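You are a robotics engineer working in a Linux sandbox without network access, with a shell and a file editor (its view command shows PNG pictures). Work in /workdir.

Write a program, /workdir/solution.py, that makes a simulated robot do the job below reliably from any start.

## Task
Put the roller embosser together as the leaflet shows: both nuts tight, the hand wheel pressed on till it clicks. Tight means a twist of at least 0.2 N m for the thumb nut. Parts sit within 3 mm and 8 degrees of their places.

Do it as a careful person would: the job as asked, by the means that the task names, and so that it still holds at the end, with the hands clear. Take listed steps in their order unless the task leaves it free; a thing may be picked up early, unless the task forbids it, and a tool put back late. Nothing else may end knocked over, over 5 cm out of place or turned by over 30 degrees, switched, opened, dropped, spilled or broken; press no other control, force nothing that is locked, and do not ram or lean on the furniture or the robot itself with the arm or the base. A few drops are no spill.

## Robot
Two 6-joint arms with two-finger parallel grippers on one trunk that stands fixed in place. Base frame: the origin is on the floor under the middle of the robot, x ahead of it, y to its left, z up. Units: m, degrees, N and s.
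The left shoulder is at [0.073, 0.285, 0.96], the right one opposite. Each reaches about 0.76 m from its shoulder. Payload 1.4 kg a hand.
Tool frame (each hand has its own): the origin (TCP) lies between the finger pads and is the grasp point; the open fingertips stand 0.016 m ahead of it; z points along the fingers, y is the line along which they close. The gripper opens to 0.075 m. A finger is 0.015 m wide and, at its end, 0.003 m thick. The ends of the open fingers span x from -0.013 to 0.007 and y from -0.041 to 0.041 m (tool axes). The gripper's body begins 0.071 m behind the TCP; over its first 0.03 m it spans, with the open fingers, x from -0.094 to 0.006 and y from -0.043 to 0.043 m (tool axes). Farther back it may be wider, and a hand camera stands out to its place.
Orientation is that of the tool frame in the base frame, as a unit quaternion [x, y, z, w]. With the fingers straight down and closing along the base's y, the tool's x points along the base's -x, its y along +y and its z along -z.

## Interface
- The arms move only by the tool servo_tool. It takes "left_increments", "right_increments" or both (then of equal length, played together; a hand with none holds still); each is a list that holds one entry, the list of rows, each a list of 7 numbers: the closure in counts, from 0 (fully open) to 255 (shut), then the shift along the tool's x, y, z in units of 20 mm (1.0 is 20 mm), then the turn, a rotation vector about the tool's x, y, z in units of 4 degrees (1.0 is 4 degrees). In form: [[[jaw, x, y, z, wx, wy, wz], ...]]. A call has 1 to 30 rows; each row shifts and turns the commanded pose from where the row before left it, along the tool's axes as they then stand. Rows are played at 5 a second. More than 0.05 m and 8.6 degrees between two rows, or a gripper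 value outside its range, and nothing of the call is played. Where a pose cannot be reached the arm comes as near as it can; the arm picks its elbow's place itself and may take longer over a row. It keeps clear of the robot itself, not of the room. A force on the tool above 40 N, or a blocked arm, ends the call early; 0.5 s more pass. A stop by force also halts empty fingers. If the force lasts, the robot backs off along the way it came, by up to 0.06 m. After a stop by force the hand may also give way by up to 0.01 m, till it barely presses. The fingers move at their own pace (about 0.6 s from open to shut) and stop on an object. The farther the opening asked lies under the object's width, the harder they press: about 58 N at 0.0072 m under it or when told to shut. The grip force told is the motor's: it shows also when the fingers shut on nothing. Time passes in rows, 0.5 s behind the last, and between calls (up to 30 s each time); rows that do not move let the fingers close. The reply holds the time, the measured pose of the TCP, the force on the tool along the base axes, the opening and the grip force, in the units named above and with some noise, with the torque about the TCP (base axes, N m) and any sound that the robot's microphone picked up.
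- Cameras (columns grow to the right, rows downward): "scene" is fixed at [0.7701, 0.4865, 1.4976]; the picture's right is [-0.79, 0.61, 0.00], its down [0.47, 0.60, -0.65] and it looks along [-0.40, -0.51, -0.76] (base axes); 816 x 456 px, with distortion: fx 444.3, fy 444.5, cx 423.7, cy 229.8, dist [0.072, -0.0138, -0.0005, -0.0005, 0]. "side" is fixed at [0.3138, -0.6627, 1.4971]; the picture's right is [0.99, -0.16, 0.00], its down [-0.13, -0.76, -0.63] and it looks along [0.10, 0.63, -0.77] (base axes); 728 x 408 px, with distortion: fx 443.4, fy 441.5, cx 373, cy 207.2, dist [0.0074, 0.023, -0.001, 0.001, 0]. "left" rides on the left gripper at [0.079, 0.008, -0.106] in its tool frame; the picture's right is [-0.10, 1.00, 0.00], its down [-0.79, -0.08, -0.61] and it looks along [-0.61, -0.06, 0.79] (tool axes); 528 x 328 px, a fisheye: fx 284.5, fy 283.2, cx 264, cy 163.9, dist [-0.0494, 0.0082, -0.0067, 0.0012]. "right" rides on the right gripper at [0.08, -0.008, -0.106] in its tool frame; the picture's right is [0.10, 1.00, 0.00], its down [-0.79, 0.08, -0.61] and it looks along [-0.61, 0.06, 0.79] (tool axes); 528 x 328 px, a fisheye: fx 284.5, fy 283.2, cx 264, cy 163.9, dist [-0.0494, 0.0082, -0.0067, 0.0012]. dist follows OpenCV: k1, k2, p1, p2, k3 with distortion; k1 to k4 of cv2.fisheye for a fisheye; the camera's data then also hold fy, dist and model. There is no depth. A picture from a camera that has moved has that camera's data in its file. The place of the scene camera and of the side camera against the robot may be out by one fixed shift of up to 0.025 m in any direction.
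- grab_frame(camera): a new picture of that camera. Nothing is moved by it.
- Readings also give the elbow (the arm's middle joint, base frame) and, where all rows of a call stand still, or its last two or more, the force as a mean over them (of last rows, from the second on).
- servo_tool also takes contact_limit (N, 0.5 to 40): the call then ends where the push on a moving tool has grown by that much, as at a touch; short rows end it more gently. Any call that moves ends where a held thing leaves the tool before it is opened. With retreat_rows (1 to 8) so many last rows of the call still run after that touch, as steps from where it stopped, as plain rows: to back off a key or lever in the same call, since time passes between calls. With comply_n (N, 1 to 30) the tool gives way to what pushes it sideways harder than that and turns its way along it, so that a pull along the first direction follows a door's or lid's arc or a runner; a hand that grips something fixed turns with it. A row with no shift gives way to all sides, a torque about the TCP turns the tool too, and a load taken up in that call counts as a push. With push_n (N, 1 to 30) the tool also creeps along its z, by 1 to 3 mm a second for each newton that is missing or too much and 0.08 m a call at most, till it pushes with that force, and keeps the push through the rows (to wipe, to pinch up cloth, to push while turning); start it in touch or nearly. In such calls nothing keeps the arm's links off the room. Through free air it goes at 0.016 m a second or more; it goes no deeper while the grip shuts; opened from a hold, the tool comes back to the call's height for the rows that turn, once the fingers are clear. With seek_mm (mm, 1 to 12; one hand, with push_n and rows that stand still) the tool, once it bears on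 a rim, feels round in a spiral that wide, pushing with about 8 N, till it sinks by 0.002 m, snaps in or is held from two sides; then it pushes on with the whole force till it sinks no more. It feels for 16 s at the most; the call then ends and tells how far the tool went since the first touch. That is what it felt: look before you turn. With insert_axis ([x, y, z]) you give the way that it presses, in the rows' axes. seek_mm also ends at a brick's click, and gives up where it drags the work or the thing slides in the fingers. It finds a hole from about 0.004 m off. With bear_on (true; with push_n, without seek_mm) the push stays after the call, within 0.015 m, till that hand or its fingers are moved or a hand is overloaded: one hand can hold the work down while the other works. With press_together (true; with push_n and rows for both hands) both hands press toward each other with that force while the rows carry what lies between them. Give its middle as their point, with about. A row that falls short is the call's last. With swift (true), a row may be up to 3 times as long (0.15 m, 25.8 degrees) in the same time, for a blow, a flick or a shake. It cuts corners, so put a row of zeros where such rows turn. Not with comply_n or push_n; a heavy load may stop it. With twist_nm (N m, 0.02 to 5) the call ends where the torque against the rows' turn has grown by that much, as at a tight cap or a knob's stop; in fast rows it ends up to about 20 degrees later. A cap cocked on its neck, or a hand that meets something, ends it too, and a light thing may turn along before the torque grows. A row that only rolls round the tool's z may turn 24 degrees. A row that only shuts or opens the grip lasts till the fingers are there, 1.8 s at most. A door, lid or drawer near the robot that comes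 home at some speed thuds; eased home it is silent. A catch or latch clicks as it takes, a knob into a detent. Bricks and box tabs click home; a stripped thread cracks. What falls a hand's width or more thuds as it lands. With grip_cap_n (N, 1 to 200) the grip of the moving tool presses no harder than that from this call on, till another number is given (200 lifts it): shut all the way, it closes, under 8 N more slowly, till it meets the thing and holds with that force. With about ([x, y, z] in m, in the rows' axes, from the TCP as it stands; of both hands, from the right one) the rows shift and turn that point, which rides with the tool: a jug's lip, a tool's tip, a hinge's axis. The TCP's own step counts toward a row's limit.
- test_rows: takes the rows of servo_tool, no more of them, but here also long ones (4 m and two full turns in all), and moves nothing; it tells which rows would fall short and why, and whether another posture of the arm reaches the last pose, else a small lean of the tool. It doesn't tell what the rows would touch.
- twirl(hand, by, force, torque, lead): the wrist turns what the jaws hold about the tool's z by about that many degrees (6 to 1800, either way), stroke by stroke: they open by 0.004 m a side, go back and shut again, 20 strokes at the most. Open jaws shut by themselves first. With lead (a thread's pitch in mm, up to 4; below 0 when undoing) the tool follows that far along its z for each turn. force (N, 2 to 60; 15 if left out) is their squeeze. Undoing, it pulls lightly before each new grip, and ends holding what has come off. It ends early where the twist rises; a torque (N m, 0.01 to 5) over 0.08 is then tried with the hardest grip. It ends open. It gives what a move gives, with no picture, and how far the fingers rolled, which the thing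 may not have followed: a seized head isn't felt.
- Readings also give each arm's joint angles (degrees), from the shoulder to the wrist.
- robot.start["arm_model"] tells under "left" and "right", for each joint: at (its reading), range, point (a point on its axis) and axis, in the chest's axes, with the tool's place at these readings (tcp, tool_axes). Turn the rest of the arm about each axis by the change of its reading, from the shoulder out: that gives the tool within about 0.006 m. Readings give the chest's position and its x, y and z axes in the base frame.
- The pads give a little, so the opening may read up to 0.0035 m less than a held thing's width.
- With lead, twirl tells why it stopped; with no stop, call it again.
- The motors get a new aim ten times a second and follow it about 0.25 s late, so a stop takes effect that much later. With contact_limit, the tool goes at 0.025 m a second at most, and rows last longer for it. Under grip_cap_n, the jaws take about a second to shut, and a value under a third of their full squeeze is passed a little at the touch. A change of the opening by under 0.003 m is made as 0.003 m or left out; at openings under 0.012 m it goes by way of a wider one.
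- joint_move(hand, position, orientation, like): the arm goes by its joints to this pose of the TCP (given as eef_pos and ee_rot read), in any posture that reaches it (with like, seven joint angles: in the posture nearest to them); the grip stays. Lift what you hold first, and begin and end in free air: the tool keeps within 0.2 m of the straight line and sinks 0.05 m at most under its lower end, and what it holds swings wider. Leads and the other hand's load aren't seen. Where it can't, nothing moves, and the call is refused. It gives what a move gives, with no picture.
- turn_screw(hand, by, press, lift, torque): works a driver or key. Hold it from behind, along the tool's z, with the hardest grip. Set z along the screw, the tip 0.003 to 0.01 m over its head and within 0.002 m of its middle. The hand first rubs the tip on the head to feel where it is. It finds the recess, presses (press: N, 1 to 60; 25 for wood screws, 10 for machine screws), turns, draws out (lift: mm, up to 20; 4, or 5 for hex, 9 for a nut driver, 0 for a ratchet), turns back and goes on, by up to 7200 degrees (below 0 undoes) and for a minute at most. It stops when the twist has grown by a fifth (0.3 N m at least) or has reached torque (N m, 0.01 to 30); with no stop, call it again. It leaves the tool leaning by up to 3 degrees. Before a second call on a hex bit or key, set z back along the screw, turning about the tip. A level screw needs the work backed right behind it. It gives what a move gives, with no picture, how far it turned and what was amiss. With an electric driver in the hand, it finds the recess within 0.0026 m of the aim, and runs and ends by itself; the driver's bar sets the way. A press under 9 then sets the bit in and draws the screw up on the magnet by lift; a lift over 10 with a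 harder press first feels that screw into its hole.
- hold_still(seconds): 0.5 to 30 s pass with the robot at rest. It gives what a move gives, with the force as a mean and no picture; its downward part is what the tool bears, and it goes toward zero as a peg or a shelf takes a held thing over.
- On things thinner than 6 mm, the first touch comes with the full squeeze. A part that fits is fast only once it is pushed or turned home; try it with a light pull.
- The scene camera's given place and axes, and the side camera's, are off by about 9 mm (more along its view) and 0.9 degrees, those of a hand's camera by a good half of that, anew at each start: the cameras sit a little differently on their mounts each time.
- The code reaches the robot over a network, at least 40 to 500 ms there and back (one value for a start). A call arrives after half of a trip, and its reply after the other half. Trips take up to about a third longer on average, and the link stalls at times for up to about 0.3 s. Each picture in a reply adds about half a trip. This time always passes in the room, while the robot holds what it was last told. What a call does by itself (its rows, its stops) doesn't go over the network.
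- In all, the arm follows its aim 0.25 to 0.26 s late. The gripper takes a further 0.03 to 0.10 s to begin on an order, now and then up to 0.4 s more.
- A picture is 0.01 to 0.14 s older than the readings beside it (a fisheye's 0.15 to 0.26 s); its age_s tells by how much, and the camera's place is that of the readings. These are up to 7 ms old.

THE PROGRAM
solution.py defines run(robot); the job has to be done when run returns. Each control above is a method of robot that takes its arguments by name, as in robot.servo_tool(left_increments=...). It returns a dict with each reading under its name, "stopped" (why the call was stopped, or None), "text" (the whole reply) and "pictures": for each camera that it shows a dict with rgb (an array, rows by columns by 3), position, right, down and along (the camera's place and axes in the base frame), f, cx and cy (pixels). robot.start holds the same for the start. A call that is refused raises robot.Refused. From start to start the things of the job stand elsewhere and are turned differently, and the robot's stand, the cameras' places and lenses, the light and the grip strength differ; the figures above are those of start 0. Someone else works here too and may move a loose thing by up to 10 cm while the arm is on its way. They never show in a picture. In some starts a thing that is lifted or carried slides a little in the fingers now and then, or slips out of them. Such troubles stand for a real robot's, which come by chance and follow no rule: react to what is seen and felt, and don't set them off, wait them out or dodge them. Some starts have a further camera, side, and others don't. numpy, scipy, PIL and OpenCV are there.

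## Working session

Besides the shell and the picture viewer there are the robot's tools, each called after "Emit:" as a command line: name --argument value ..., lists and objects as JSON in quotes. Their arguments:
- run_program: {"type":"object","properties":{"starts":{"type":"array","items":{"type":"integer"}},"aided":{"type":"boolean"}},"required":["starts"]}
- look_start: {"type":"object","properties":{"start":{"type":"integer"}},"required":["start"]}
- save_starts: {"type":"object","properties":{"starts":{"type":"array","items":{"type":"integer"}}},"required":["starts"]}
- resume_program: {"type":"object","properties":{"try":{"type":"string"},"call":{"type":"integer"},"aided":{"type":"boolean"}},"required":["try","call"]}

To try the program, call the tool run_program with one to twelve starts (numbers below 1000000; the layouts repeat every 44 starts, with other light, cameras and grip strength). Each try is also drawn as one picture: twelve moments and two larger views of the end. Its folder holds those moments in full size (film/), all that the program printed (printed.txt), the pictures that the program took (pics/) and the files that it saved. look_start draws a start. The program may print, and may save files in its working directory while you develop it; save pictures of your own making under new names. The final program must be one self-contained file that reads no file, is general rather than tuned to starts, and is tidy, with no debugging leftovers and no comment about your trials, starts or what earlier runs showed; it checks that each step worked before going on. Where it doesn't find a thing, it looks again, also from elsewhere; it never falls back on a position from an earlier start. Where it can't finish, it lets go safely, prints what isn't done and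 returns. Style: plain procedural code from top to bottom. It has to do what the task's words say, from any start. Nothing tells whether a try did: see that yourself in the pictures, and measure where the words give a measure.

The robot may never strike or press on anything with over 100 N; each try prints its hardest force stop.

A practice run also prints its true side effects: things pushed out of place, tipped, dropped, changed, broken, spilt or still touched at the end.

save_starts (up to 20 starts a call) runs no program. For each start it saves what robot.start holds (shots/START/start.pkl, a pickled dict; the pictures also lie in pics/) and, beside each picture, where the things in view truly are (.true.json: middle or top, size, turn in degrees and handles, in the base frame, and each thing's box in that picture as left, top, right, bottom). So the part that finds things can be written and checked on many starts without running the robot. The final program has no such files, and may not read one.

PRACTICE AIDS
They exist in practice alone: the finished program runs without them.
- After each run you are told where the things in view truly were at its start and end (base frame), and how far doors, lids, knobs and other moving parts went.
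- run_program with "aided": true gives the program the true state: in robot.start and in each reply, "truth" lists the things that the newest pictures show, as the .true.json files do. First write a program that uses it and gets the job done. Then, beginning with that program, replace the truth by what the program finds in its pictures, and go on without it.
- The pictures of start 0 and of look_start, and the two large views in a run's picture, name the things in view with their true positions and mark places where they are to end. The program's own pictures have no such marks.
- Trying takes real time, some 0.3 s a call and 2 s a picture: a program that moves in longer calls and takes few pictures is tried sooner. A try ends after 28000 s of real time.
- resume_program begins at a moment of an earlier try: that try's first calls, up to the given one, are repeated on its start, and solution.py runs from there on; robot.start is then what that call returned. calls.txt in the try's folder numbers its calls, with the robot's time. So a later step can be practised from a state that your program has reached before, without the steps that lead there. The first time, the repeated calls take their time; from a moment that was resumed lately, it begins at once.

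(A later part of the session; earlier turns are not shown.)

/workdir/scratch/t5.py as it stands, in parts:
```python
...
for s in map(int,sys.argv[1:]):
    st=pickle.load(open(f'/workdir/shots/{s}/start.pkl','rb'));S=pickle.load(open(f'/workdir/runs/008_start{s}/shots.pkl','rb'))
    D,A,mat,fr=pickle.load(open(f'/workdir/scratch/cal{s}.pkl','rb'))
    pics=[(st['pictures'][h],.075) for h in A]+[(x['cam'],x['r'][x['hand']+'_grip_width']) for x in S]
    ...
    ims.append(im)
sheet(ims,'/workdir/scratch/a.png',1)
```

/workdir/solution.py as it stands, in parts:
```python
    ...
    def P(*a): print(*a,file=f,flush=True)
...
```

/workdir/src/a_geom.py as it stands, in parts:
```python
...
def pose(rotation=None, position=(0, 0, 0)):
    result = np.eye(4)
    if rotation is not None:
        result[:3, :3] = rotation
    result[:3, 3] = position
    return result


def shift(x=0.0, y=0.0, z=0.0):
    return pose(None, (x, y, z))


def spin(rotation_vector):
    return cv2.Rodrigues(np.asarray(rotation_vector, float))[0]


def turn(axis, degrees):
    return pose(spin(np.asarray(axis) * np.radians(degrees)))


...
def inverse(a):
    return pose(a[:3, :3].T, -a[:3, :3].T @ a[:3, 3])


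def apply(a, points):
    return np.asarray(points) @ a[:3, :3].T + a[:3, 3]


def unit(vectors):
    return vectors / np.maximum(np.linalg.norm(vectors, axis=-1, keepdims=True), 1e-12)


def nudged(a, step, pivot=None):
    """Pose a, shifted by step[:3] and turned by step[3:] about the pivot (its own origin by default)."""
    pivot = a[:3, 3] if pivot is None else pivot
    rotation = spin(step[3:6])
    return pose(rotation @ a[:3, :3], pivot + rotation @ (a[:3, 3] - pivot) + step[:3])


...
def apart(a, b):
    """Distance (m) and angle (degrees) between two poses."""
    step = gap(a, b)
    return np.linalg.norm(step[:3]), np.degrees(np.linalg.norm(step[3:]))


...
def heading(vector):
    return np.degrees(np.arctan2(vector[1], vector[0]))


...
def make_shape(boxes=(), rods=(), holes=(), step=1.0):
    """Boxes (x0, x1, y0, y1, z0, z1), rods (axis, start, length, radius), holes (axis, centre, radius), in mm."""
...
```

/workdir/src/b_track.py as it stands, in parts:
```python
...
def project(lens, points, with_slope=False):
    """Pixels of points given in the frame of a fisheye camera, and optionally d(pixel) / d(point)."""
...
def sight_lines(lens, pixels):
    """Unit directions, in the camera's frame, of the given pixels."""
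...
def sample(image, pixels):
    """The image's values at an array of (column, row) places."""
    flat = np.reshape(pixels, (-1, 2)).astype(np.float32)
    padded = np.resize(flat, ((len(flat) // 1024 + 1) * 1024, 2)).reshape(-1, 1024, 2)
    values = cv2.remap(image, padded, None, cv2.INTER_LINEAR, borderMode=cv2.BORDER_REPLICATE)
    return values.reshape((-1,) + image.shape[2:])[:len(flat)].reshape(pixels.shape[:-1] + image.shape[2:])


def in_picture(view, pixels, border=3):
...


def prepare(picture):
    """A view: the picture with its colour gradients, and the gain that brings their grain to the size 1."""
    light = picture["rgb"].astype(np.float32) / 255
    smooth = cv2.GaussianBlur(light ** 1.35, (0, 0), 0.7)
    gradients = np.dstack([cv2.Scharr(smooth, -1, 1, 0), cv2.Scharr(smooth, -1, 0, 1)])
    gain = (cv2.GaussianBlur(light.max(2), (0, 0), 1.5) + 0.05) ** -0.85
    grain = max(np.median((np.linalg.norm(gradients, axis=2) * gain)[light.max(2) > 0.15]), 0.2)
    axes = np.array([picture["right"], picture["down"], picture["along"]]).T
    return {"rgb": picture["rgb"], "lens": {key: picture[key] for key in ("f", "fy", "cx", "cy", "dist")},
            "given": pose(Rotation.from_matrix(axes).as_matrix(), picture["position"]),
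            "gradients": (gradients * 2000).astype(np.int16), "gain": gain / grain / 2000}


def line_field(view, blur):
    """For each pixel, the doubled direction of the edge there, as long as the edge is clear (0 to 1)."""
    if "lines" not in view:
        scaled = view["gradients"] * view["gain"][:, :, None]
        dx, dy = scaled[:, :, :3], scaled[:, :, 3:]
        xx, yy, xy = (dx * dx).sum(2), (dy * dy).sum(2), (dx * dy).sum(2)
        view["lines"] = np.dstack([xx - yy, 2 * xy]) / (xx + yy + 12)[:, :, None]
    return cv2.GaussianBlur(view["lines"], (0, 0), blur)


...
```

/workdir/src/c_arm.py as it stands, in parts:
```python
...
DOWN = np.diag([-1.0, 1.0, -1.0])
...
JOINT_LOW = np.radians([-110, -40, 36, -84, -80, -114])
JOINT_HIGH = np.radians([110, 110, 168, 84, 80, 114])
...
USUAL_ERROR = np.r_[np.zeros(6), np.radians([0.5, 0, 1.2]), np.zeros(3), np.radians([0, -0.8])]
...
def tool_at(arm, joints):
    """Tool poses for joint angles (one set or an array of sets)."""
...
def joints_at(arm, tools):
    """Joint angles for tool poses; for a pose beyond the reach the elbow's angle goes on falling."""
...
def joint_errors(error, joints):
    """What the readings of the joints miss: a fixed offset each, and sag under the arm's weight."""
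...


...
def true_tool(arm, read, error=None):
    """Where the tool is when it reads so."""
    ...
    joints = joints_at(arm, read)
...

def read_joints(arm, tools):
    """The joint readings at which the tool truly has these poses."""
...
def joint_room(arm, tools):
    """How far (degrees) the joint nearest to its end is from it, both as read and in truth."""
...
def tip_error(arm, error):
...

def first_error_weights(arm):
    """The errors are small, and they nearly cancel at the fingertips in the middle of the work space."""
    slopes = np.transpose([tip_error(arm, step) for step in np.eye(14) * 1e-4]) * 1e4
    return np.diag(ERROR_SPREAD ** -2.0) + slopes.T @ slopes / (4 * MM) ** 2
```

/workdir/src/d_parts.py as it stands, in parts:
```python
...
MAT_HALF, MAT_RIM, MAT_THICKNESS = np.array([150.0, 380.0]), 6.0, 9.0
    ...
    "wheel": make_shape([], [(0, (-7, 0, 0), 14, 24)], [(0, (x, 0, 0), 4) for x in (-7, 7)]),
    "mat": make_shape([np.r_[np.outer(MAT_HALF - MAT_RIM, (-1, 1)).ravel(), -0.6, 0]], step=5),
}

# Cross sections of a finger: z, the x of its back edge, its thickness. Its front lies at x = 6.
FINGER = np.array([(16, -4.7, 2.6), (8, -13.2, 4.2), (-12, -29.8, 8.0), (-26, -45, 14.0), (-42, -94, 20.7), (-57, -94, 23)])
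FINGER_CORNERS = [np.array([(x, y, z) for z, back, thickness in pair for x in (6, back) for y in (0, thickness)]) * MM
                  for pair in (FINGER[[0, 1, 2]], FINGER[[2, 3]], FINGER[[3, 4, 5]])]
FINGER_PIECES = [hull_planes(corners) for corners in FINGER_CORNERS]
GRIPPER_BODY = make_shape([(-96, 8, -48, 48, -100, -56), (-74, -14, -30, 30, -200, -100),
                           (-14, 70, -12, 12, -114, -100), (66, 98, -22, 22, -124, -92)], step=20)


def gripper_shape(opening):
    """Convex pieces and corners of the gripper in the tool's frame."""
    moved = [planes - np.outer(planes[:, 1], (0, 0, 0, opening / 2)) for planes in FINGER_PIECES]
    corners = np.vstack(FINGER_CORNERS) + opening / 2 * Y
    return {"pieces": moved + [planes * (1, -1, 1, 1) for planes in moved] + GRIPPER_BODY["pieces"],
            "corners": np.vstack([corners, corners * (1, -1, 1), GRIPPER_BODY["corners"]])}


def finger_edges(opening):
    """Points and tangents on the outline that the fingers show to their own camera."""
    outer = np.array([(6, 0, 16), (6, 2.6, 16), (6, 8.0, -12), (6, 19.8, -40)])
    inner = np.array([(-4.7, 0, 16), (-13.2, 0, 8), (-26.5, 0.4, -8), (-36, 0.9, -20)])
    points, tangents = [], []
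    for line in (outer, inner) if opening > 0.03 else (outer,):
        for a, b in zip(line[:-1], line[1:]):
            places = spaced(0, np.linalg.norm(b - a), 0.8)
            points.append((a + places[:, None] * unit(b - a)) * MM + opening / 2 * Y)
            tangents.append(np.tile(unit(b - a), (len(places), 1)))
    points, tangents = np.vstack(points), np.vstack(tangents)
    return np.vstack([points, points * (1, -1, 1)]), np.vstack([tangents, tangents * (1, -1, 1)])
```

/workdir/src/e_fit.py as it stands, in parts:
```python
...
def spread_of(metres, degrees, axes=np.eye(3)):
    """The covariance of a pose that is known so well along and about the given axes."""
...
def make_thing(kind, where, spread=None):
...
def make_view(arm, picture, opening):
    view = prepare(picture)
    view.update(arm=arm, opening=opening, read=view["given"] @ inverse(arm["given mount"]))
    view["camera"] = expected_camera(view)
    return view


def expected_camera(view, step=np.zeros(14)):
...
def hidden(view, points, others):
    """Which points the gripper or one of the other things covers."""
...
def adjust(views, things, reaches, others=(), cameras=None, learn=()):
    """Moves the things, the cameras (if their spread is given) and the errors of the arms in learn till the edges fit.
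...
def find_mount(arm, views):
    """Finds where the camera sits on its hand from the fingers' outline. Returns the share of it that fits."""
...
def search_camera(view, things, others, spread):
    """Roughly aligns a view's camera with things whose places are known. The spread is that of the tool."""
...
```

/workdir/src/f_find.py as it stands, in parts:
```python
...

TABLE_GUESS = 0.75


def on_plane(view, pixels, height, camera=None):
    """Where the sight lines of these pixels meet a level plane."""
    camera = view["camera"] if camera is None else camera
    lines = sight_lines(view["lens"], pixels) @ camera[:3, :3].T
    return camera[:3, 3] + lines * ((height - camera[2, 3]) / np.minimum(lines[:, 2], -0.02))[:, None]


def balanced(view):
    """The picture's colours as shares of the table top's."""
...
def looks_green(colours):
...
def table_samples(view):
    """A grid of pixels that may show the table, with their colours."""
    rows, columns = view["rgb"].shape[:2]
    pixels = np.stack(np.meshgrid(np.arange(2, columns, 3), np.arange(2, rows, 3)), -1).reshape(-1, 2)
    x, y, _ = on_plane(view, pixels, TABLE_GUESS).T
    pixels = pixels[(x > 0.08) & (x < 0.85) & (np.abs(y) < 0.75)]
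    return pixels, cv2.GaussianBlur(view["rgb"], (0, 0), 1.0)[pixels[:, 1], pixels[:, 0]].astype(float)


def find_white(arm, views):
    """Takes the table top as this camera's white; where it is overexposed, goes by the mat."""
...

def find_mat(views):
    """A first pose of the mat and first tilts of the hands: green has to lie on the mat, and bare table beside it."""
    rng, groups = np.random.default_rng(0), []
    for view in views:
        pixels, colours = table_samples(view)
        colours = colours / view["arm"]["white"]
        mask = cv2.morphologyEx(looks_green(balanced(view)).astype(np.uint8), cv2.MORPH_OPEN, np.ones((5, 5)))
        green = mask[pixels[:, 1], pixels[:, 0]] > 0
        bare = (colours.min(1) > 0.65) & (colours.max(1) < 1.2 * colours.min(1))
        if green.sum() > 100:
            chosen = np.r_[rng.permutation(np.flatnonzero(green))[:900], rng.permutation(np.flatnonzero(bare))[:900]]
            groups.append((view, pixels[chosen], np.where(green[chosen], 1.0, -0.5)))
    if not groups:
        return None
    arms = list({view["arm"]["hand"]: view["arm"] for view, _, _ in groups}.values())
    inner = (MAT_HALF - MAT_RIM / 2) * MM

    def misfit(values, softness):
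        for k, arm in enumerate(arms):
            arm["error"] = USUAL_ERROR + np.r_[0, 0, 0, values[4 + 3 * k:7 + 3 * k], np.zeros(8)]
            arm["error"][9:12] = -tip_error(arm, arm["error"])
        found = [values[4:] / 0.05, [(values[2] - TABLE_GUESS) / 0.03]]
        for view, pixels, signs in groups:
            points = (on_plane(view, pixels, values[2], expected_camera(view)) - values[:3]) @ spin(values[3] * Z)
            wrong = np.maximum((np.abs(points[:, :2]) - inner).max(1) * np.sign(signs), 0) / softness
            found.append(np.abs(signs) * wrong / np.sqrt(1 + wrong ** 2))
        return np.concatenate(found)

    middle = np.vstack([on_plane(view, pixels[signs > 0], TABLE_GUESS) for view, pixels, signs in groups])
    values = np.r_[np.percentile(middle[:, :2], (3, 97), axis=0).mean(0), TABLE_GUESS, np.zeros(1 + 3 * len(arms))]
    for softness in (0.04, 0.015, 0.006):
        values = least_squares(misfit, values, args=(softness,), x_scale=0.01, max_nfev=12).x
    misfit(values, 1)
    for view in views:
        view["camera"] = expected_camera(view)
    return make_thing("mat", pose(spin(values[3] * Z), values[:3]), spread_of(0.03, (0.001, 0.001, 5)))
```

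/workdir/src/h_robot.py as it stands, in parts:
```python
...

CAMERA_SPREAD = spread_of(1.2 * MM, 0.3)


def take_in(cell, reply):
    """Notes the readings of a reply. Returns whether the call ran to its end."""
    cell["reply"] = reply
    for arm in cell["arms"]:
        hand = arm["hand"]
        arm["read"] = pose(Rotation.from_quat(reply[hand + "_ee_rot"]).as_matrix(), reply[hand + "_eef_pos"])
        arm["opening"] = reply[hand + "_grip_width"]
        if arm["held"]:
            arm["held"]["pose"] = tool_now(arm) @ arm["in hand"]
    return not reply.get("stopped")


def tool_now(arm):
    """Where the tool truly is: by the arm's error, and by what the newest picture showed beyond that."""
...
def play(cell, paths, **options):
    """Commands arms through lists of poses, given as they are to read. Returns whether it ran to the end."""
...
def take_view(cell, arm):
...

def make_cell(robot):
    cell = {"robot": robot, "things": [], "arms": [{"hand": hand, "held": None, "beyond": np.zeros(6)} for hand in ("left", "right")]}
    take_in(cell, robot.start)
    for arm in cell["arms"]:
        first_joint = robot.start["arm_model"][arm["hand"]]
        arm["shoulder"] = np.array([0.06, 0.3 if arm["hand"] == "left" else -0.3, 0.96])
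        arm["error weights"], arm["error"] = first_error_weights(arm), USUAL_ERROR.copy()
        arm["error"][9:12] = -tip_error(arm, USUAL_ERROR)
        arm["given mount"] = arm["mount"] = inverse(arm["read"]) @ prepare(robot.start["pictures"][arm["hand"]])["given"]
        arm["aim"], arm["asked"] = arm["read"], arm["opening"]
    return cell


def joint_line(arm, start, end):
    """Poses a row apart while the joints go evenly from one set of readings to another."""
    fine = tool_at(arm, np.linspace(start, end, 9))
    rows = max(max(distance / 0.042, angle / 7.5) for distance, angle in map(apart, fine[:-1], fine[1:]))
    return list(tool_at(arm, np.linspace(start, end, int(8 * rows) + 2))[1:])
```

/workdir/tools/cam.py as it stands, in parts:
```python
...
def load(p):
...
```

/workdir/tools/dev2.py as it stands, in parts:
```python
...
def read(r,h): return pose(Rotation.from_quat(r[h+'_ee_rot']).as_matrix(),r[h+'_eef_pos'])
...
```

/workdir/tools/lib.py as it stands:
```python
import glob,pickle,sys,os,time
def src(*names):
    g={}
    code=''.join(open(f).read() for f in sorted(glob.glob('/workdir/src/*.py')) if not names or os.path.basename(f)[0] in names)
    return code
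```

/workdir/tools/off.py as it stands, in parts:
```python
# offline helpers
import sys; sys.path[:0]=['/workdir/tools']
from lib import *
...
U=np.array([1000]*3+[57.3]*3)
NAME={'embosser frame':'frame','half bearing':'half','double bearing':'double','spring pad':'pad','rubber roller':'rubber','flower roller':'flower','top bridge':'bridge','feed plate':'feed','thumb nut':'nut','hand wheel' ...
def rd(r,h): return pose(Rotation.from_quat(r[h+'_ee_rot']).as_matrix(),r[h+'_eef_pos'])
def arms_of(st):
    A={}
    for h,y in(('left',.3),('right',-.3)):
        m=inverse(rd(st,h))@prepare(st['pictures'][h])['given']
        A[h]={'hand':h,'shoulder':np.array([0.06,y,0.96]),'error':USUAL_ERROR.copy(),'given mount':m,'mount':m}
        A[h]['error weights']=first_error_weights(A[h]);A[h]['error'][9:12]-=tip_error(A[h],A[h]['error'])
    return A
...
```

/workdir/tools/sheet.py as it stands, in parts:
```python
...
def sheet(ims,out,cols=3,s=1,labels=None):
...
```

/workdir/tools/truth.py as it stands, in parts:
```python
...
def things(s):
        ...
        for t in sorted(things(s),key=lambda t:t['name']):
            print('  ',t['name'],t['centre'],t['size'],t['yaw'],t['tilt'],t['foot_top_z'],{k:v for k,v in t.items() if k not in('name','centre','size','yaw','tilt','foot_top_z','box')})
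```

```bash
cd /workdir; cat > scratch/t6.py <<'E'
import sys; sys.path[:0]=['/workdir/tools']
from off import *
from collections import Counter
c=Counter()
for s in range(44):
    for t in truth_of(s):
        k=NAME.get(t['name'])
        if t['tilt']>4 and t['tilt']<176 and k in('half','double','pad','nut','frame','feed') : c[k,int(round(t['tilt']/10)*10),round((t['foot_top_z'][1]-t['foot_top_z'][0])*1000) if t['tilt']>85 else 0]+=1
print(sorted(c.items()))
print([ (s,[ (t['tilt']) for t in truth_of(s) if t['name']=='half bearing']) for s in range(44) if sorted(t['tilt']>120 for t in truth_of(s) if t['name']=='half bearing')!=[0,0,1,1]])
def tpose(t):
    k=NAME[t['name']];P=shift(*t['centre'])@turn(Z,t['yaw'])
    if k=='frame': return P@shift(z=-.056)
    if k=='rubber': return P@turn(Z,-90)@shift(-.0095)
    if k in('flower','wheel'): return P@turn(Z,90)
    if t['tilt']>177: return P@turn(X,180)
    if t['tilt']<3: return P
C={}
for s in(10,14,16,20,26,28):
    st=pickle.load(open(f'/workdir/shots/{s}/start.pkl','rb'));S=pickle.load(open(f'/workdir/runs/008_start{s}/shots.pkl','rb'))
    D,A,mat,fr=pickle.load(open(f'/workdir/scratch/cal{s}.pkl','rb'))
    pics=[(st['pictures'][h],.075) for h in A]+[(x['cam'],x['r'][x['hand']+'_grip_width']) for x in S]
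    V=[]
    for d,(p,o) in zip(D,pics):
        v=prepare(p);v.update(arm=A[d['h']],opening=o,camera=d['T']@A[d['h']]['mount'])
        if d['sup'][0]>.8:V.append(v)
    T=[make_thing(NAME[t['name']],tpose(t)) for t in truth_of(s) if t['name'] in NAME and tpose(t) is not None]
    for v in V:
        B=balanced(v);eye=v['camera'][:3,3]
        def add(name,P):
            u=project(v['lens'],apply(inverse(v['camera']),P));k=in_picture(v,u)
            if k.any(): k[k]=~hidden(v,P[k],T)
            if k.any(): C.setdefault(name,[]).append(np.c_[sample(B,u[k]),np.full(k.sum(),s)][::max(1,k.sum()//150)])
        for t in T:
            sh=t['shape'];P=apply(t['pose'],sh['skin']);N=sh['normals']@t['pose'][:3,:3].T
            f=(N*unit(eye-P)).sum(1)>.4
            if t['kind'] in('rubber','flower'): f&=(np.abs(sh['skin'][:,0])<.045)
            from scipy.spatial import cKDTree
            f&=cKDTree(sh['points']).query(sh['skin'])[0]>.0019
            if np.linalg.norm(eye-t['pose'][:3,3])<.42 and f.any(): add(t['kind'],P[f])
        g=np.random.rand(300,2)*2-1
        add('mat',apply(mat['pose'],np.c_[g*[.138,.368],g[:,0]*0]))
        add('table',apply(mat['pose'],np.c_[g*[.15,.05]+[0,-.44],g[:,0]*0-.009]))
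        add('rim',apply(mat['pose'],np.c_[g[:,0]*0-.147,g[:,1]*.36,g[:,0]*0]))
pickle.dump(C,open('/workdir/scratch/col.pkl','wb'))
ims=[]
for k,c in C.items():
    c=np.vstack(c)[:,:3];l=np.log(c+.04);f=np.c_[l[:,0]-l[:,1],l[:,2]-l[:,1],l.max(1)]
    print(k.ljust(7),len(c),*[np.percentile(f[:,i],(5,25,50,75,95)) for i in range(3)])
    im=np.full((300,400,3),255,np.uint8)
    im[150]=200;im[:,100]=200;im[:,250]=0
    for x,y in zip(f[:6000:1],c): 
        im[np.clip(int(150-x[1]*70),0,299),np.clip(int(100+x[0]*70),0,249)]=np.clip(y*170,0,200)
        im[np.clip(int(60-x[2]*80),0,299),np.clip(int(310+x[0]*50),251,399)]=np.clip(y*170,0,200)
    cv2.putText(im,k,(3,14),0,.5,(0,0,0));ims.append(im)
sheet(ims,'/workdir/scratch/a.png',4)
E
python3 scratch/t6.py
```

```text
[(('double', 20, 0), 12), (('double', 90, 19), 7), (('half', 20, 0), 5), (('half', 30, 0), 2), (('half', 40, 0), 3), (('half', 90, 19), 4), (('nut', 20, 0), 1), (('nut', 30, 0), 2), (('nut', 40, 0), 2), (('nut', 50, 0), 1), (('pad', 20, 0), 1), (('pad', 30, 0), 4)]
[]
double  6984 [-0.1  -0.04 -0.01  0.06  0.27] [-0.33 -0.18 -0.12 -0.01  0.08] [-1.58 -1.06 -0.8   0.    0.33]
mat     18724 [-0.45 -0.4  -0.36 -0.3   0.13] [-0.28 -0.2  -0.15 -0.12 -0.04] [-1.53 -1.13 -0.91 -0.73 -0.48]
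table   19884 [-0.02 -0.01  0.    0.02  0.04] [-0.06 -0.01  0.    0.02  0.05] [-0.15  0.02  0.1   0.2   0.41]
rim     21073 [0.02 0.08 0.11 0.15 0.21] [-0.52 -0.39 -0.3  -0.23 -0.15] [-0.6  -0.34 -0.15 -0.01  0.14]
pad     4234 [0.92 1.29 1.44 1.57 1.78] [-0.26 -0.19 -0.15 -0.1  -0.04] [-1.47 -0.79 -0.05  0.07  0.2 ]
frame   11464 [0.33 0.46 0.55 0.66 1.02] [0.08 0.13 0.16 0.18 0.24] [-0.56 -0.16  0.    0.12  0.33]
half    9054 [-0.08  0.05  0.15  0.22  0.38] [-1.37 -1.1  -0.9  -0.66 -0.39] [-2.17 -1.22  0.03  0.22  0.35]
nut     1564 [-0.3  -0.11 -0.07 -0.02  0.  ] [-0.23  0.04  0.11  0.16  0.23] [-1.92 -0.14  0.11  0.54  0.63]
wheel   7107 [-1.78 -1.53 -1.31 -1.09 -0.77] [-0.18 -0.07 -0.01  0.02  0.05] [-1.73 -1.1  -0.42 -0.16  0.02]
rubber  4252 [-0.11 -0.02  0.04  0.08  0.16] [-0.19 -0.05  0.01  0.07  0.14] [-2.68 -2.34 -2.03 -1.7  -1.31]
flower  2971 [0.   0.14 0.19 0.25 0.35] [-1.52 -1.27 -1.05 -0.8  -0.33] [-0.93 -0.27  0.    0.14  0.3 ]
feed    3472 [-0.13 -0.07 -0.04 -0.03 -0.01] [-0.    0.04  0.05  0.07  0.15] [-0.18  0.28  0.34  0.44  0.76]
```

```bash
cd /workdir; python3 - <<'E'
s=open('src/d_parts.py').read()
s=s.replace('''    "mat": make_shape([np.r_[np.outer(MAT_HALF - MAT_RIM, (-1, 1)).ravel(), -0.6, 0]], step=5),
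}
''','''    "mat": make_shape([np.r_[np.outer(MAT_HALF - MAT_RIM, (-1, 1)).ravel(), -0.6, 0]], step=5),
    "ground": make_shape([(-900, 900, -900, 900, -99, -MAT_THICKNESS), np.r_[np.outer(MAT_HALF, (-1, 1)).ravel(), -99, 0]], step=300),
    "rests": make_shape([(50, 112, y - 5, y + 5, 0, 8) for y in (180, 320)] + [(84, 128, y - 5, y + 5, 0, 8) for y in (-320, -220)]
                        + [(x - 3, x + 3, 215, 285, 0, 5) for x in (-111, -77, -32, 2)]
                        + [(x - 3, x + 3, -205, -175, 0, 8) for x in (6, 46)], step=3),
    "leaflet": make_shape([(0, 310, -380, 140, -100, 0)], step=15),
}
LEAFLET_ON_MAT = shift(168 * MM, 0, -MAT_THICKNESS * MM) @ turn(Y, -63)
COUNTS = {"frame": 1, "bridge": 1, "rubber": 1, "flower": 1, "feed": 1, "wheel": 1, "pad": 2, "half": 4, "double": 2, "nut": 2}
''')
i=s.index('def finger_edges')
s=s.replace('''def gripper_shape(opening):
    """Convex pieces and corners of the gripper in the tool's frame."""
    moved = [planes - np.outer(planes[:, 1], (0, 0, 0, opening / 2)) for planes in FINGER_PIECES]
    corners = np.vstack(FINGER_CORNERS) + opening / 2 * Y
    return {"pieces": moved + [planes * (1, -1, 1, 1) for planes in moved] + GRIPPER_BODY["pieces"],
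            "corners": np.vstack([corners, corners * (1, -1, 1), GRIPPER_BODY["corners"]])}
''','''def finger_ridges():
    """Points along the four long edges of a finger and across its tip."""
    z = np.r_[16:-12:-2, -12:-58:-3]
    back, thickness = [np.interp(-z, -FINGER[:, 0], FINGER[:, k]) for k in (1, 2)]
    ridges = [np.c_[x, y, z] for x in (np.full(len(z), 6), back) for y in (np.zeros(len(z)), thickness)]
    return np.vstack(ridges + [[(x, y, 16) for x in (-2, 0.6, 3.3) for y in (0, 2.6)]]) * MM


FINGER_RIDGES = finger_ridges()


def gripper_shape(opening):
    """Convex pieces and edge points of the gripper in the tool's frame."""
    moved = [planes - np.outer(planes[:, 1], (0, 0, 0, opening / 2)) for planes in FINGER_PIECES]
    points = FINGER_RIDGES + opening / 2 * Y
    return {"pieces": moved + [planes * (1, -1, 1, 1) for planes in moved] + GRIPPER_BODY["pieces"],
            "points": np.vstack([points, points * (1, -1, 1), GRIPPER_BODY["points"], GRIPPER_BODY["corners"]])}
''')
open('src/d_parts.py','w').write(s)

s=open('src/f_find.py').read()
a=s.index('def find_mat')
s=s[:a]+'''def find_mat(views):
    """A first pose of the mat and first tilts of the hands: green has to lie on the mat, and bare table beside it."""
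    rng, groups = np.random.default_rng(0), []
    for view in views:
        pixels, colours = table_samples(view)
        colours = colours / view["arm"]["white"]
        mask = cv2.morphologyEx(looks_green(balanced(view)).astype(np.uint8), cv2.MORPH_OPEN, np.ones((5, 5)))
        green = mask[pixels[:, 1], pixels[:, 0]] > 0
        bare = (colours.min(1) > 0.65) & (colours.max(1) < 1.2 * colours.min(1))
        if green.sum() > 100:
            chosen = np.r_[rng.permutation(np.flatnonzero(green))[:900], rng.permutation(np.flatnonzero(bare))[:900]]
            groups.append((view, sight_lines(view["lens"], pixels[chosen]), np.where(green[chosen], 1.0, -0.5)))
    if not groups:
        return None
    arms = list({view["arm"]["hand"]: view["arm"] for view in views}.values())
    inner = (MAT_HALF - MAT_RIM / 2) * MM

    def misfit(values, softness):
        for k, arm in enumerate(arms):
            arm["error"] = usual_error(arm, values[4 + 3 * k:7 + 3 * k])
        found = [values[4:] / 0.05, [(values[2] - TABLE_GUESS) / 0.03]]
        for view, lines, signs in groups:
            points = (on_plane(expected_camera(view), lines, values[2]) - values[:3]) @ spin(values[3] * Z)
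            wrong = np.maximum((np.abs(points[:, :2]) - inner).max(1) * np.sign(signs), 0) / softness
            found.append(np.abs(signs) * wrong / np.sqrt(1 + wrong ** 2))
        return np.concatenate(found)

    middle = np.vstack([on_plane(view["camera"], lines[signs > 0], TABLE_GUESS) for view, lines, signs in groups])
    values = np.r_[np.percentile(middle[:, :2], (3, 97), axis=0).mean(0), TABLE_GUESS, np.zeros(1 + 3 * len(arms))]
    for softness in (0.04, 0.015, 0.006):
        values = least_squares(misfit, values, args=(softness,), x_scale=0.01, max_nfev=8, ftol=1e-3).x
    misfit(values, 1)
    for view in views:
        view["camera"] = expected_camera(view)
    return make_thing("mat", pose(spin(values[3] * Z), values[:3]), spread_of(0.03, (0.001, 0.001, 5)))


def align_with_mat(views, mat, arms):
    """Fits the mat, the cameras and the arms' errors to the edge of the green, in pictures that show no other edge near it."""
    plain = []
    for view in views:
        red = np.clip(balanced(view)[:, :, :1], 0.3, 0.7)
        plain.append(dict(view, **edge_images((255 * np.dstack([red] * 3)).astype(np.uint8))))
        search_camera(plain[-1], [mat], [], spread_of(4 * MM, 1.5))
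    for arm in arms:
        arm["error"] = usual_error(arm)
    adjust(plain, [mat], (4, 7, 6, 5, 4, 3, 3), [], CAMERA_SPREAD, arms)
    for view, fitted in zip(views, plain):
        view["camera"] = fitted["camera"]
'''
s=s.replace('''def on_plane(view, pixels, height, camera=None):
    """Where the sight lines of these pixels meet a level plane."""
    camera = view["camera"] if camera is None else camera
    lines = sight_lines(view["lens"], pixels) @ camera[:3, :3].T
''','''def on_plane(camera, lines, height):
    """Where a camera's sight lines meet a level plane."""
    lines = lines @ camera[:3, :3].T
''').replace('on_plane(view, pixels, TABLE_GUESS).T','on_plane(view["camera"], sight_lines(view["lens"], pixels), TABLE_GUESS).T')
s=s.replace('TABLE_GUESS = 0.75\n','TABLE_GUESS = 0.75\nCAMERA_SPREAD = spread_of(1.2 * MM, 0.3)\n')
open('src/f_find.py','w').write(s)

s=open('src/b_track.py').read()
a=s.index('def prepare');b=s.index('def line_field')
s=s[:a]+'''def edge_images(rgb):
    """A picture's colour gradients, and the gain that brings their grain to the size 1."""
    light = rgb.astype(np.float32) / 255
    smooth = cv2.GaussianBlur(light ** 1.35, (0, 0), 0.7)
    gradients = np.dstack([cv2.Scharr(smooth, -1, 1, 0), cv2.Scharr(smooth, -1, 0, 1)])
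    gain = (cv2.GaussianBlur(light.max(2), (0, 0), 1.5) + 0.05) ** -0.85
    grain = max(np.median((np.linalg.norm(gradients, axis=2) * gain)[light.max(2) >= min(0.15, light.max())]), 0.2)
    return {"gradients": (gradients * 2000).astype(np.int16), "gain": gain / grain / 2000, "lines": None}


def given_pose(picture):
    axes = np.array([picture["right"], picture["down"], picture["along"]]).T
    return pose(Rotation.from_matrix(axes).as_matrix(), picture["position"])


'''+s[b:]
s=s.replace('if "lines" not in view:','if view["lines"] is None:')
open('src/b_track.py','w').write(s)

s=open('src/e_fit.py').read()
s=s.replace('''    view = prepare(picture)
    view.update(arm=arm, opening=opening, read=view["given"] @ inverse(arm["given mount"]))
''','''    view = {"rgb": picture["rgb"], "lens": {key: picture[key] for key in ("f", "fy", "cx", "cy", "dist")}, "arm": arm,
            "opening": opening, "read": given_pose(picture) @ inverse(arm["given mount"]), **edge_images(picture["rgb"])}
''')
open('src/e_fit.py','w').write(s)

s=open('src/c_arm.py').read()
s=s.replace('''def first_error_weights''','''def usual_error(arm, wrist_offsets=(0, 0, 0)):
    error = USUAL_ERROR + np.r_[0, 0, 0, wrist_offsets, np.zeros(8)]
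    error[9:12] = -tip_error(arm, error)
    return error


def first_error_weights''')
open('src/c_arm.py','w').write(s)

s=open('src/h_robot.py').read()
s=s.replace('''CAMERA_SPREAD = spread_of(1.2 * MM, 0.3)


''','')
a=s.index('def make_cell');b=s.index('def joint_line')
s=s[:a]+'''def make_cell(robot):
    """The robot with its arms, the parts of the kit as far as they are known, and the fixed surroundings."""
    arms = [{"hand": hand, "held": None, "beyond": np.zeros(6)} for hand in ("left", "right")]
    cell = {"robot": robot, "arms": arms, "things": [], "fixed": []}
    take_in(cell, robot.start)
    for arm in arms:
        swing_axis = robot.start["arm_model"][arm["hand"]]["point"][0]
        arm["shoulder"] = np.array([swing_axis[0], swing_axis[1], 0]) + robot.start["chest position"][2] * Z
        arm["error"], arm["error weights"] = usual_error(arm), first_error_weights(arm)
        arm["given mount"] = arm["mount"] = inverse(arm["read"]) @ given_pose(robot.start["pictures"][arm["hand"]])
        arm["aim"], arm["asked"] = arm["read"], arm["opening"]
    return cell


def through_joints(arm, waypoints):
    """Poses a row apart while the joints go through these sets of readings, slowly at both ends."""
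    waypoints = np.vstack([joints_at(arm, arm["aim"]), waypoints])
    places = np.linspace(0, len(waypoints) - 1, 4 * len(waypoints) + 5)
    fine = np.transpose([np.interp(places, np.arange(len(waypoints)), joint) for joint in waypoints.T])
    tools = tool_at(arm, fine)
    rows = np.cumsum([0] + [max(distance / 0.044, angle / 7.6, 1e-6) for distance, angle in map(apart, tools[:-1], tools[1:])])
    paces = np.ones(int(rows[-1] + 2.2))
    paces[0] = paces[-1] = 0.4
    marks = np.cumsum(paces) / paces.sum() * rows[-1]
    return list(tool_at(arm, np.transpose([np.interp(marks, rows, joint) for joint in fine.T])))


def needed_lift(cell, arm, tool):
    """By how much the tool has to be raised for it, and what it holds, to pass safely over everything near it."""
    points = gripper_shape(arm["asked"])["points"][::3]
    if arm["held"]:
        points = np.vstack([points, apply(arm["in hand"], arm["held"]["shape"]["points"][::8])])
    points = apply(tool, points)
    on_mat = apply(inverse(cell["mat"]["pose"]), points)
    floor = np.full(len(points), 0.035 if cell["things"] else 0.125)
    before_leaflet = (on_mat[:, 1] > -0.40) & (on_mat[:, 1] < 0.17)
    floor = np.maximum(floor, before_leaflet * np.minimum(2 * (on_mat[:, 0] - 0.158), 0.28))
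    for thing in cell["things"]:
        if thing is not arm["held"]:
            corners = thing["shape"]["corners"]
            local = apply(inverse(thing["pose"]), points * (1, 1, 0) + thing["pose"][2, 3] * Z)
            near = np.linalg.norm(local - np.clip(local, corners.min(0), corners.max(0)), axis=1) < 0.035
            floor = np.maximum(floor, near * (apply(thing["pose"], corners)[:, 2].max() - cell["mat"]["pose"][2, 3] + 0.014))
    return max((floor - on_mat[:, 2]).max(), 0.0)


def way_to(cell, arm, tool):
    """Poses a row apart: up as far as needed, over whatever lies between, and down to the tool pose."""
    start, end = joints_at(arm, tool_now(arm)), joints_at(arm, tool)
    tools = tool_at(arm, np.linspace(start, end, int(np.degrees(np.abs(end - start).max()) / 3.5) + 3))
    lifts = np.array([needed_lift(cell, arm, one) for one in tools])
    steps = np.abs(np.subtract.outer(np.arange(len(lifts)), np.arange(len(lifts))))
    lifts = (lifts - 0.012 * np.maximum(steps - 1, 0)).max(1)
    raised = [shift(z=lift) @ tools[0] for lift in np.arange(0.015, lifts[0], 0.015)]
    raised += [shift(z=lift) @ one for lift, one in zip(lifts, tools)]
    raised += [shift(z=lift) @ tool for lift in np.arange(0, lifts[-1] + 1e-6, 0.015)[::-1]]
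    return through_joints(arm, within_limits(arm, np.array(raised)))


def within_limits(arm, tools):
    """The joint readings for these poses; a pose beyond the wrist's range is tipped about the fingertips."""
    highest = JOINT_HIGH[3] - max(joint_errors(arm["error"], np.radians([0, 30, 70, 80, 0, 0]))[3], 0) + np.radians(1)
    for _ in range(6):
        joints = read_joints(arm, tools)
        tips = np.maximum(joints[:, 3] - highest, 0) + np.maximum(JOINT_LOW[2] - np.radians(2) - joints[:, 2], 0) / 2
        tools = np.array([nudged(one, np.r_[0, 0, 0, 0.6 * tip * np.sin(swing), -0.6 * tip * np.cos(swing), 0], apply(one, 0.016 * Z))
                          for one, tip, swing in zip(tools, np.minimum(tips, 0.3), joints[:, 0])])
    return np.clip(read_joints(arm, tools), JOINT_LOW - np.radians(3), JOINT_HIGH + np.radians(3))


def travel(cell, arm, tool, rest=1):
    readings = way_to(cell, arm, tool)
    arm["beyond"] = np.zeros(6)
    return play(cell, [(arm, readings + readings[-1:] * rest)])


def park_joints(arm):
    return np.radians([20 * np.sign(arm["shoulder"][1]), 0, 95, 76, 0, 0])


def park(cell, arm):
    tool = true_tool(arm, tool_at(arm, park_joints(arm)))
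    if apart(tool_now(arm), tool)[0] > 0.02:
        travel(cell, arm, tool, 0)


def other_arm(cell, arm):
    return cell["arms"][arm is cell["arms"][0]]


def viewpoint(cell, arm, spot, distance, aside=0):
    """A tool pose from which the hand's camera sees the spot above the fingers, and what that pose costs."""
    ray = arm["mount"][:3, :3] @ unit(np.array([0, -0.3, 1]))
    headings, tilts = [grid.ravel() for grid in np.meshgrid(np.arange(-90, 91, 15), np.arange(-10, 51, 5))]
    rotations = Rotation.from_euler("ZY", np.c_[headings + heading(spot - arm["shoulder"]), -tilts], degrees=True).as_matrix() @ DOWN
    tools = np.array([pose(rotation, spot - rotation @ (arm["mount"][:3, 3] + distance * ray)) for rotation in rotations])
    costs = np.abs(tilts + 10) + 0.4 * np.abs(headings - aside) + 30 * np.maximum(2 - joint_room(arm, tools), 0)
    costs += 3000 * np.maximum(0.16 - np.hypot(*(tools[:, :2, 3] - arm["shoulder"][:2]).T), 0)
    best = np.argsort(costs)[:12]
    lifts = np.array([needed_lift(cell, arm, tools[k]) for k in best])
    choice = np.argmin(costs[best] + 500 * lifts)
    return shift(z=lifts[choice]) @ tools[best[choice]], costs[best[choice]]
'''
open('src/h_robot.py','w').write(s)
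E
cat > src/j_survey.py <<'E'


# ---------------------------------------------------------------- surveying the table

NEARLY_SHUT = 0.014
SURVEY_SPOTS = {"right": [(-40, -410), (110, -330), (-50, -250), (60, -170), (-40, -20)],
                "left": [(-50, 270), (140, 330), (80, 60), (-70, 90)]}


def first_views(cell):
    """The pictures of the start and one from each arm's resting place. They tell how the cameras sit and where the mat is."""
    views = [make_view(arm, cell["robot"].start["pictures"][arm["hand"]], arm["opening"]) for arm in cell["arms"]]
    ways = []
    for arm in cell["arms"]:
        arm["asked"] = NEARLY_SHUT
        way = through_joints(arm, park_joints(arm))
        ways.append((arm, way + way[-1:]))
    play(cell, ways)
    return views + [take_view(cell, arm) for arm in cell["arms"]]


def tour(cell, arm, spots, aside=0):
    """Views of spots on the mat (mm)."""
    views = []
    park(cell, other_arm(cell, arm))
    for x, y in spots:
        travel(cell, arm, viewpoint(cell, arm, apply(cell["mat"]["pose"], (x * MM, y * MM, 0)), 0.29, aside)[0])
        views.append(take_view(cell, arm))
    return views
E
cat > tools/live.py <<'E'
# helpers for test programs that run on the robot
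import sys; sys.path[:0]=['/workdir/tools']
from lib import *
exec(src())
np.set_printoptions(suppress=True,precision=2,linewidth=200)
U=np.array([1000]*3+[57.3]*3)
def raw(v): return dict(hand=v['arm']['hand'],rgb=v['rgb'],lens=v['lens'],read=v['read'],camera=v['camera'],opening=v['opening'],mount=v['arm']['mount'])
def state(cell,arm,tag=''):
    r=cell['reply'];h=arm['hand']
    print(tag,'lag',gap(arm['aim'],arm['read'])*U,'F',r.get(h+'_mean force',r[h+'_wrist_force']),'T',r[h+'_wrist_torque'],'w',arm['opening'],r['stopped'] or '')
E
cat > solution.py <<'E'
import sys; sys.path.insert(0,'/workdir/tools')
from live import *
def run(robot):
    cell=make_cell(robot);V=first_views(cell)
    for a in cell['arms']:
        mine=[v for v in V if v['arm'] is a];find_mount(a,mine);find_white(a,mine)
    cell['mat']=find_mat(V)
    for a in cell['arms']: V+=tour(cell,a,SURVEY_SPOTS[a['hand']])
    pickle.dump(([raw(v) for v in V],[{k:a[k] for k in('hand','shoulder','given mount')} for a in cell['arms']],robot.start['truth']),open('views.pkl','wb'))
    print(cell['mat']['pose'][:3,3])
E
python3 - <<'E'
import pickle
st=pickle.load(open('/workdir/shots/3/start.pkl','rb'));print([k for k in st if 'chest' in k], st['chest position'])
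E
```

```text
['chest position', 'chest axes'] [0.0001, -0.0, 0.9601]
```

```bash
cd /workdir; python3 - <<'E'
import sys; sys.path[:0]=['/workdir/tools']
from lib import *
exec(src())
print([ (s,[(t['name'][:4],t['tilt']) for t in __import__('truth').things(s) if 10<t['tilt']<170 and t['name'][:4] in('half','doub','spri','thum','top ')]) for s in range(44)])
E
```

```text
[(0, [('doub', 24)]), (1, [('doub', 90)]), (2, [('spri', 28)]), (3, []), (4, [('half', 43)]), (5, []), (6, [('doub', 90)]), (7, [('spri', 17)]), (8, [('doub', 19)]), (9, [('half', 22)]), (10, [('doub', 25)]), (11, []), (12, []), (13, [('spri', 26)]), (14, [('doub', 90), ('top ', 11)]), (15, [('doub', 25)]), (16, [('doub', 19)]), (17, [('top ', 11)]), (18, [('half', 31)]), (19, []), (20, [('doub', 25), ('half', 26)]), (21, [('thum', 38)]), (22, [('half', 90), ('doub', 90)]), (23, [('doub', 25), ('thum', 46)]), (24, [('half', 90), ('doub', 25), ('doub', 25)]), (25, []), (26, [('half', 45), ('top ', 21), ('thum', 21)]), (27, []), (28, [('top ', 11), ('thum', 29)]), (29, [('half', 90)]), (30, [('half', 21)]), (31, []), (32, []), (33, [('half', 41), ('doub', 90)]), (34, [('spri', 32)]), (35, [('half', 20), ('spri', 30)]), (36, [('doub', 25), ('half', 21), ('thum', 36)]), (37, []), (38, []), (39, [('doub', 20), ('doub', 90)]), (40, []), (41, [('half', 90)]), (42, [('half', 25), ('doub', 90), ('thum', 31)]), (43, [('doub', 25)])]
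```

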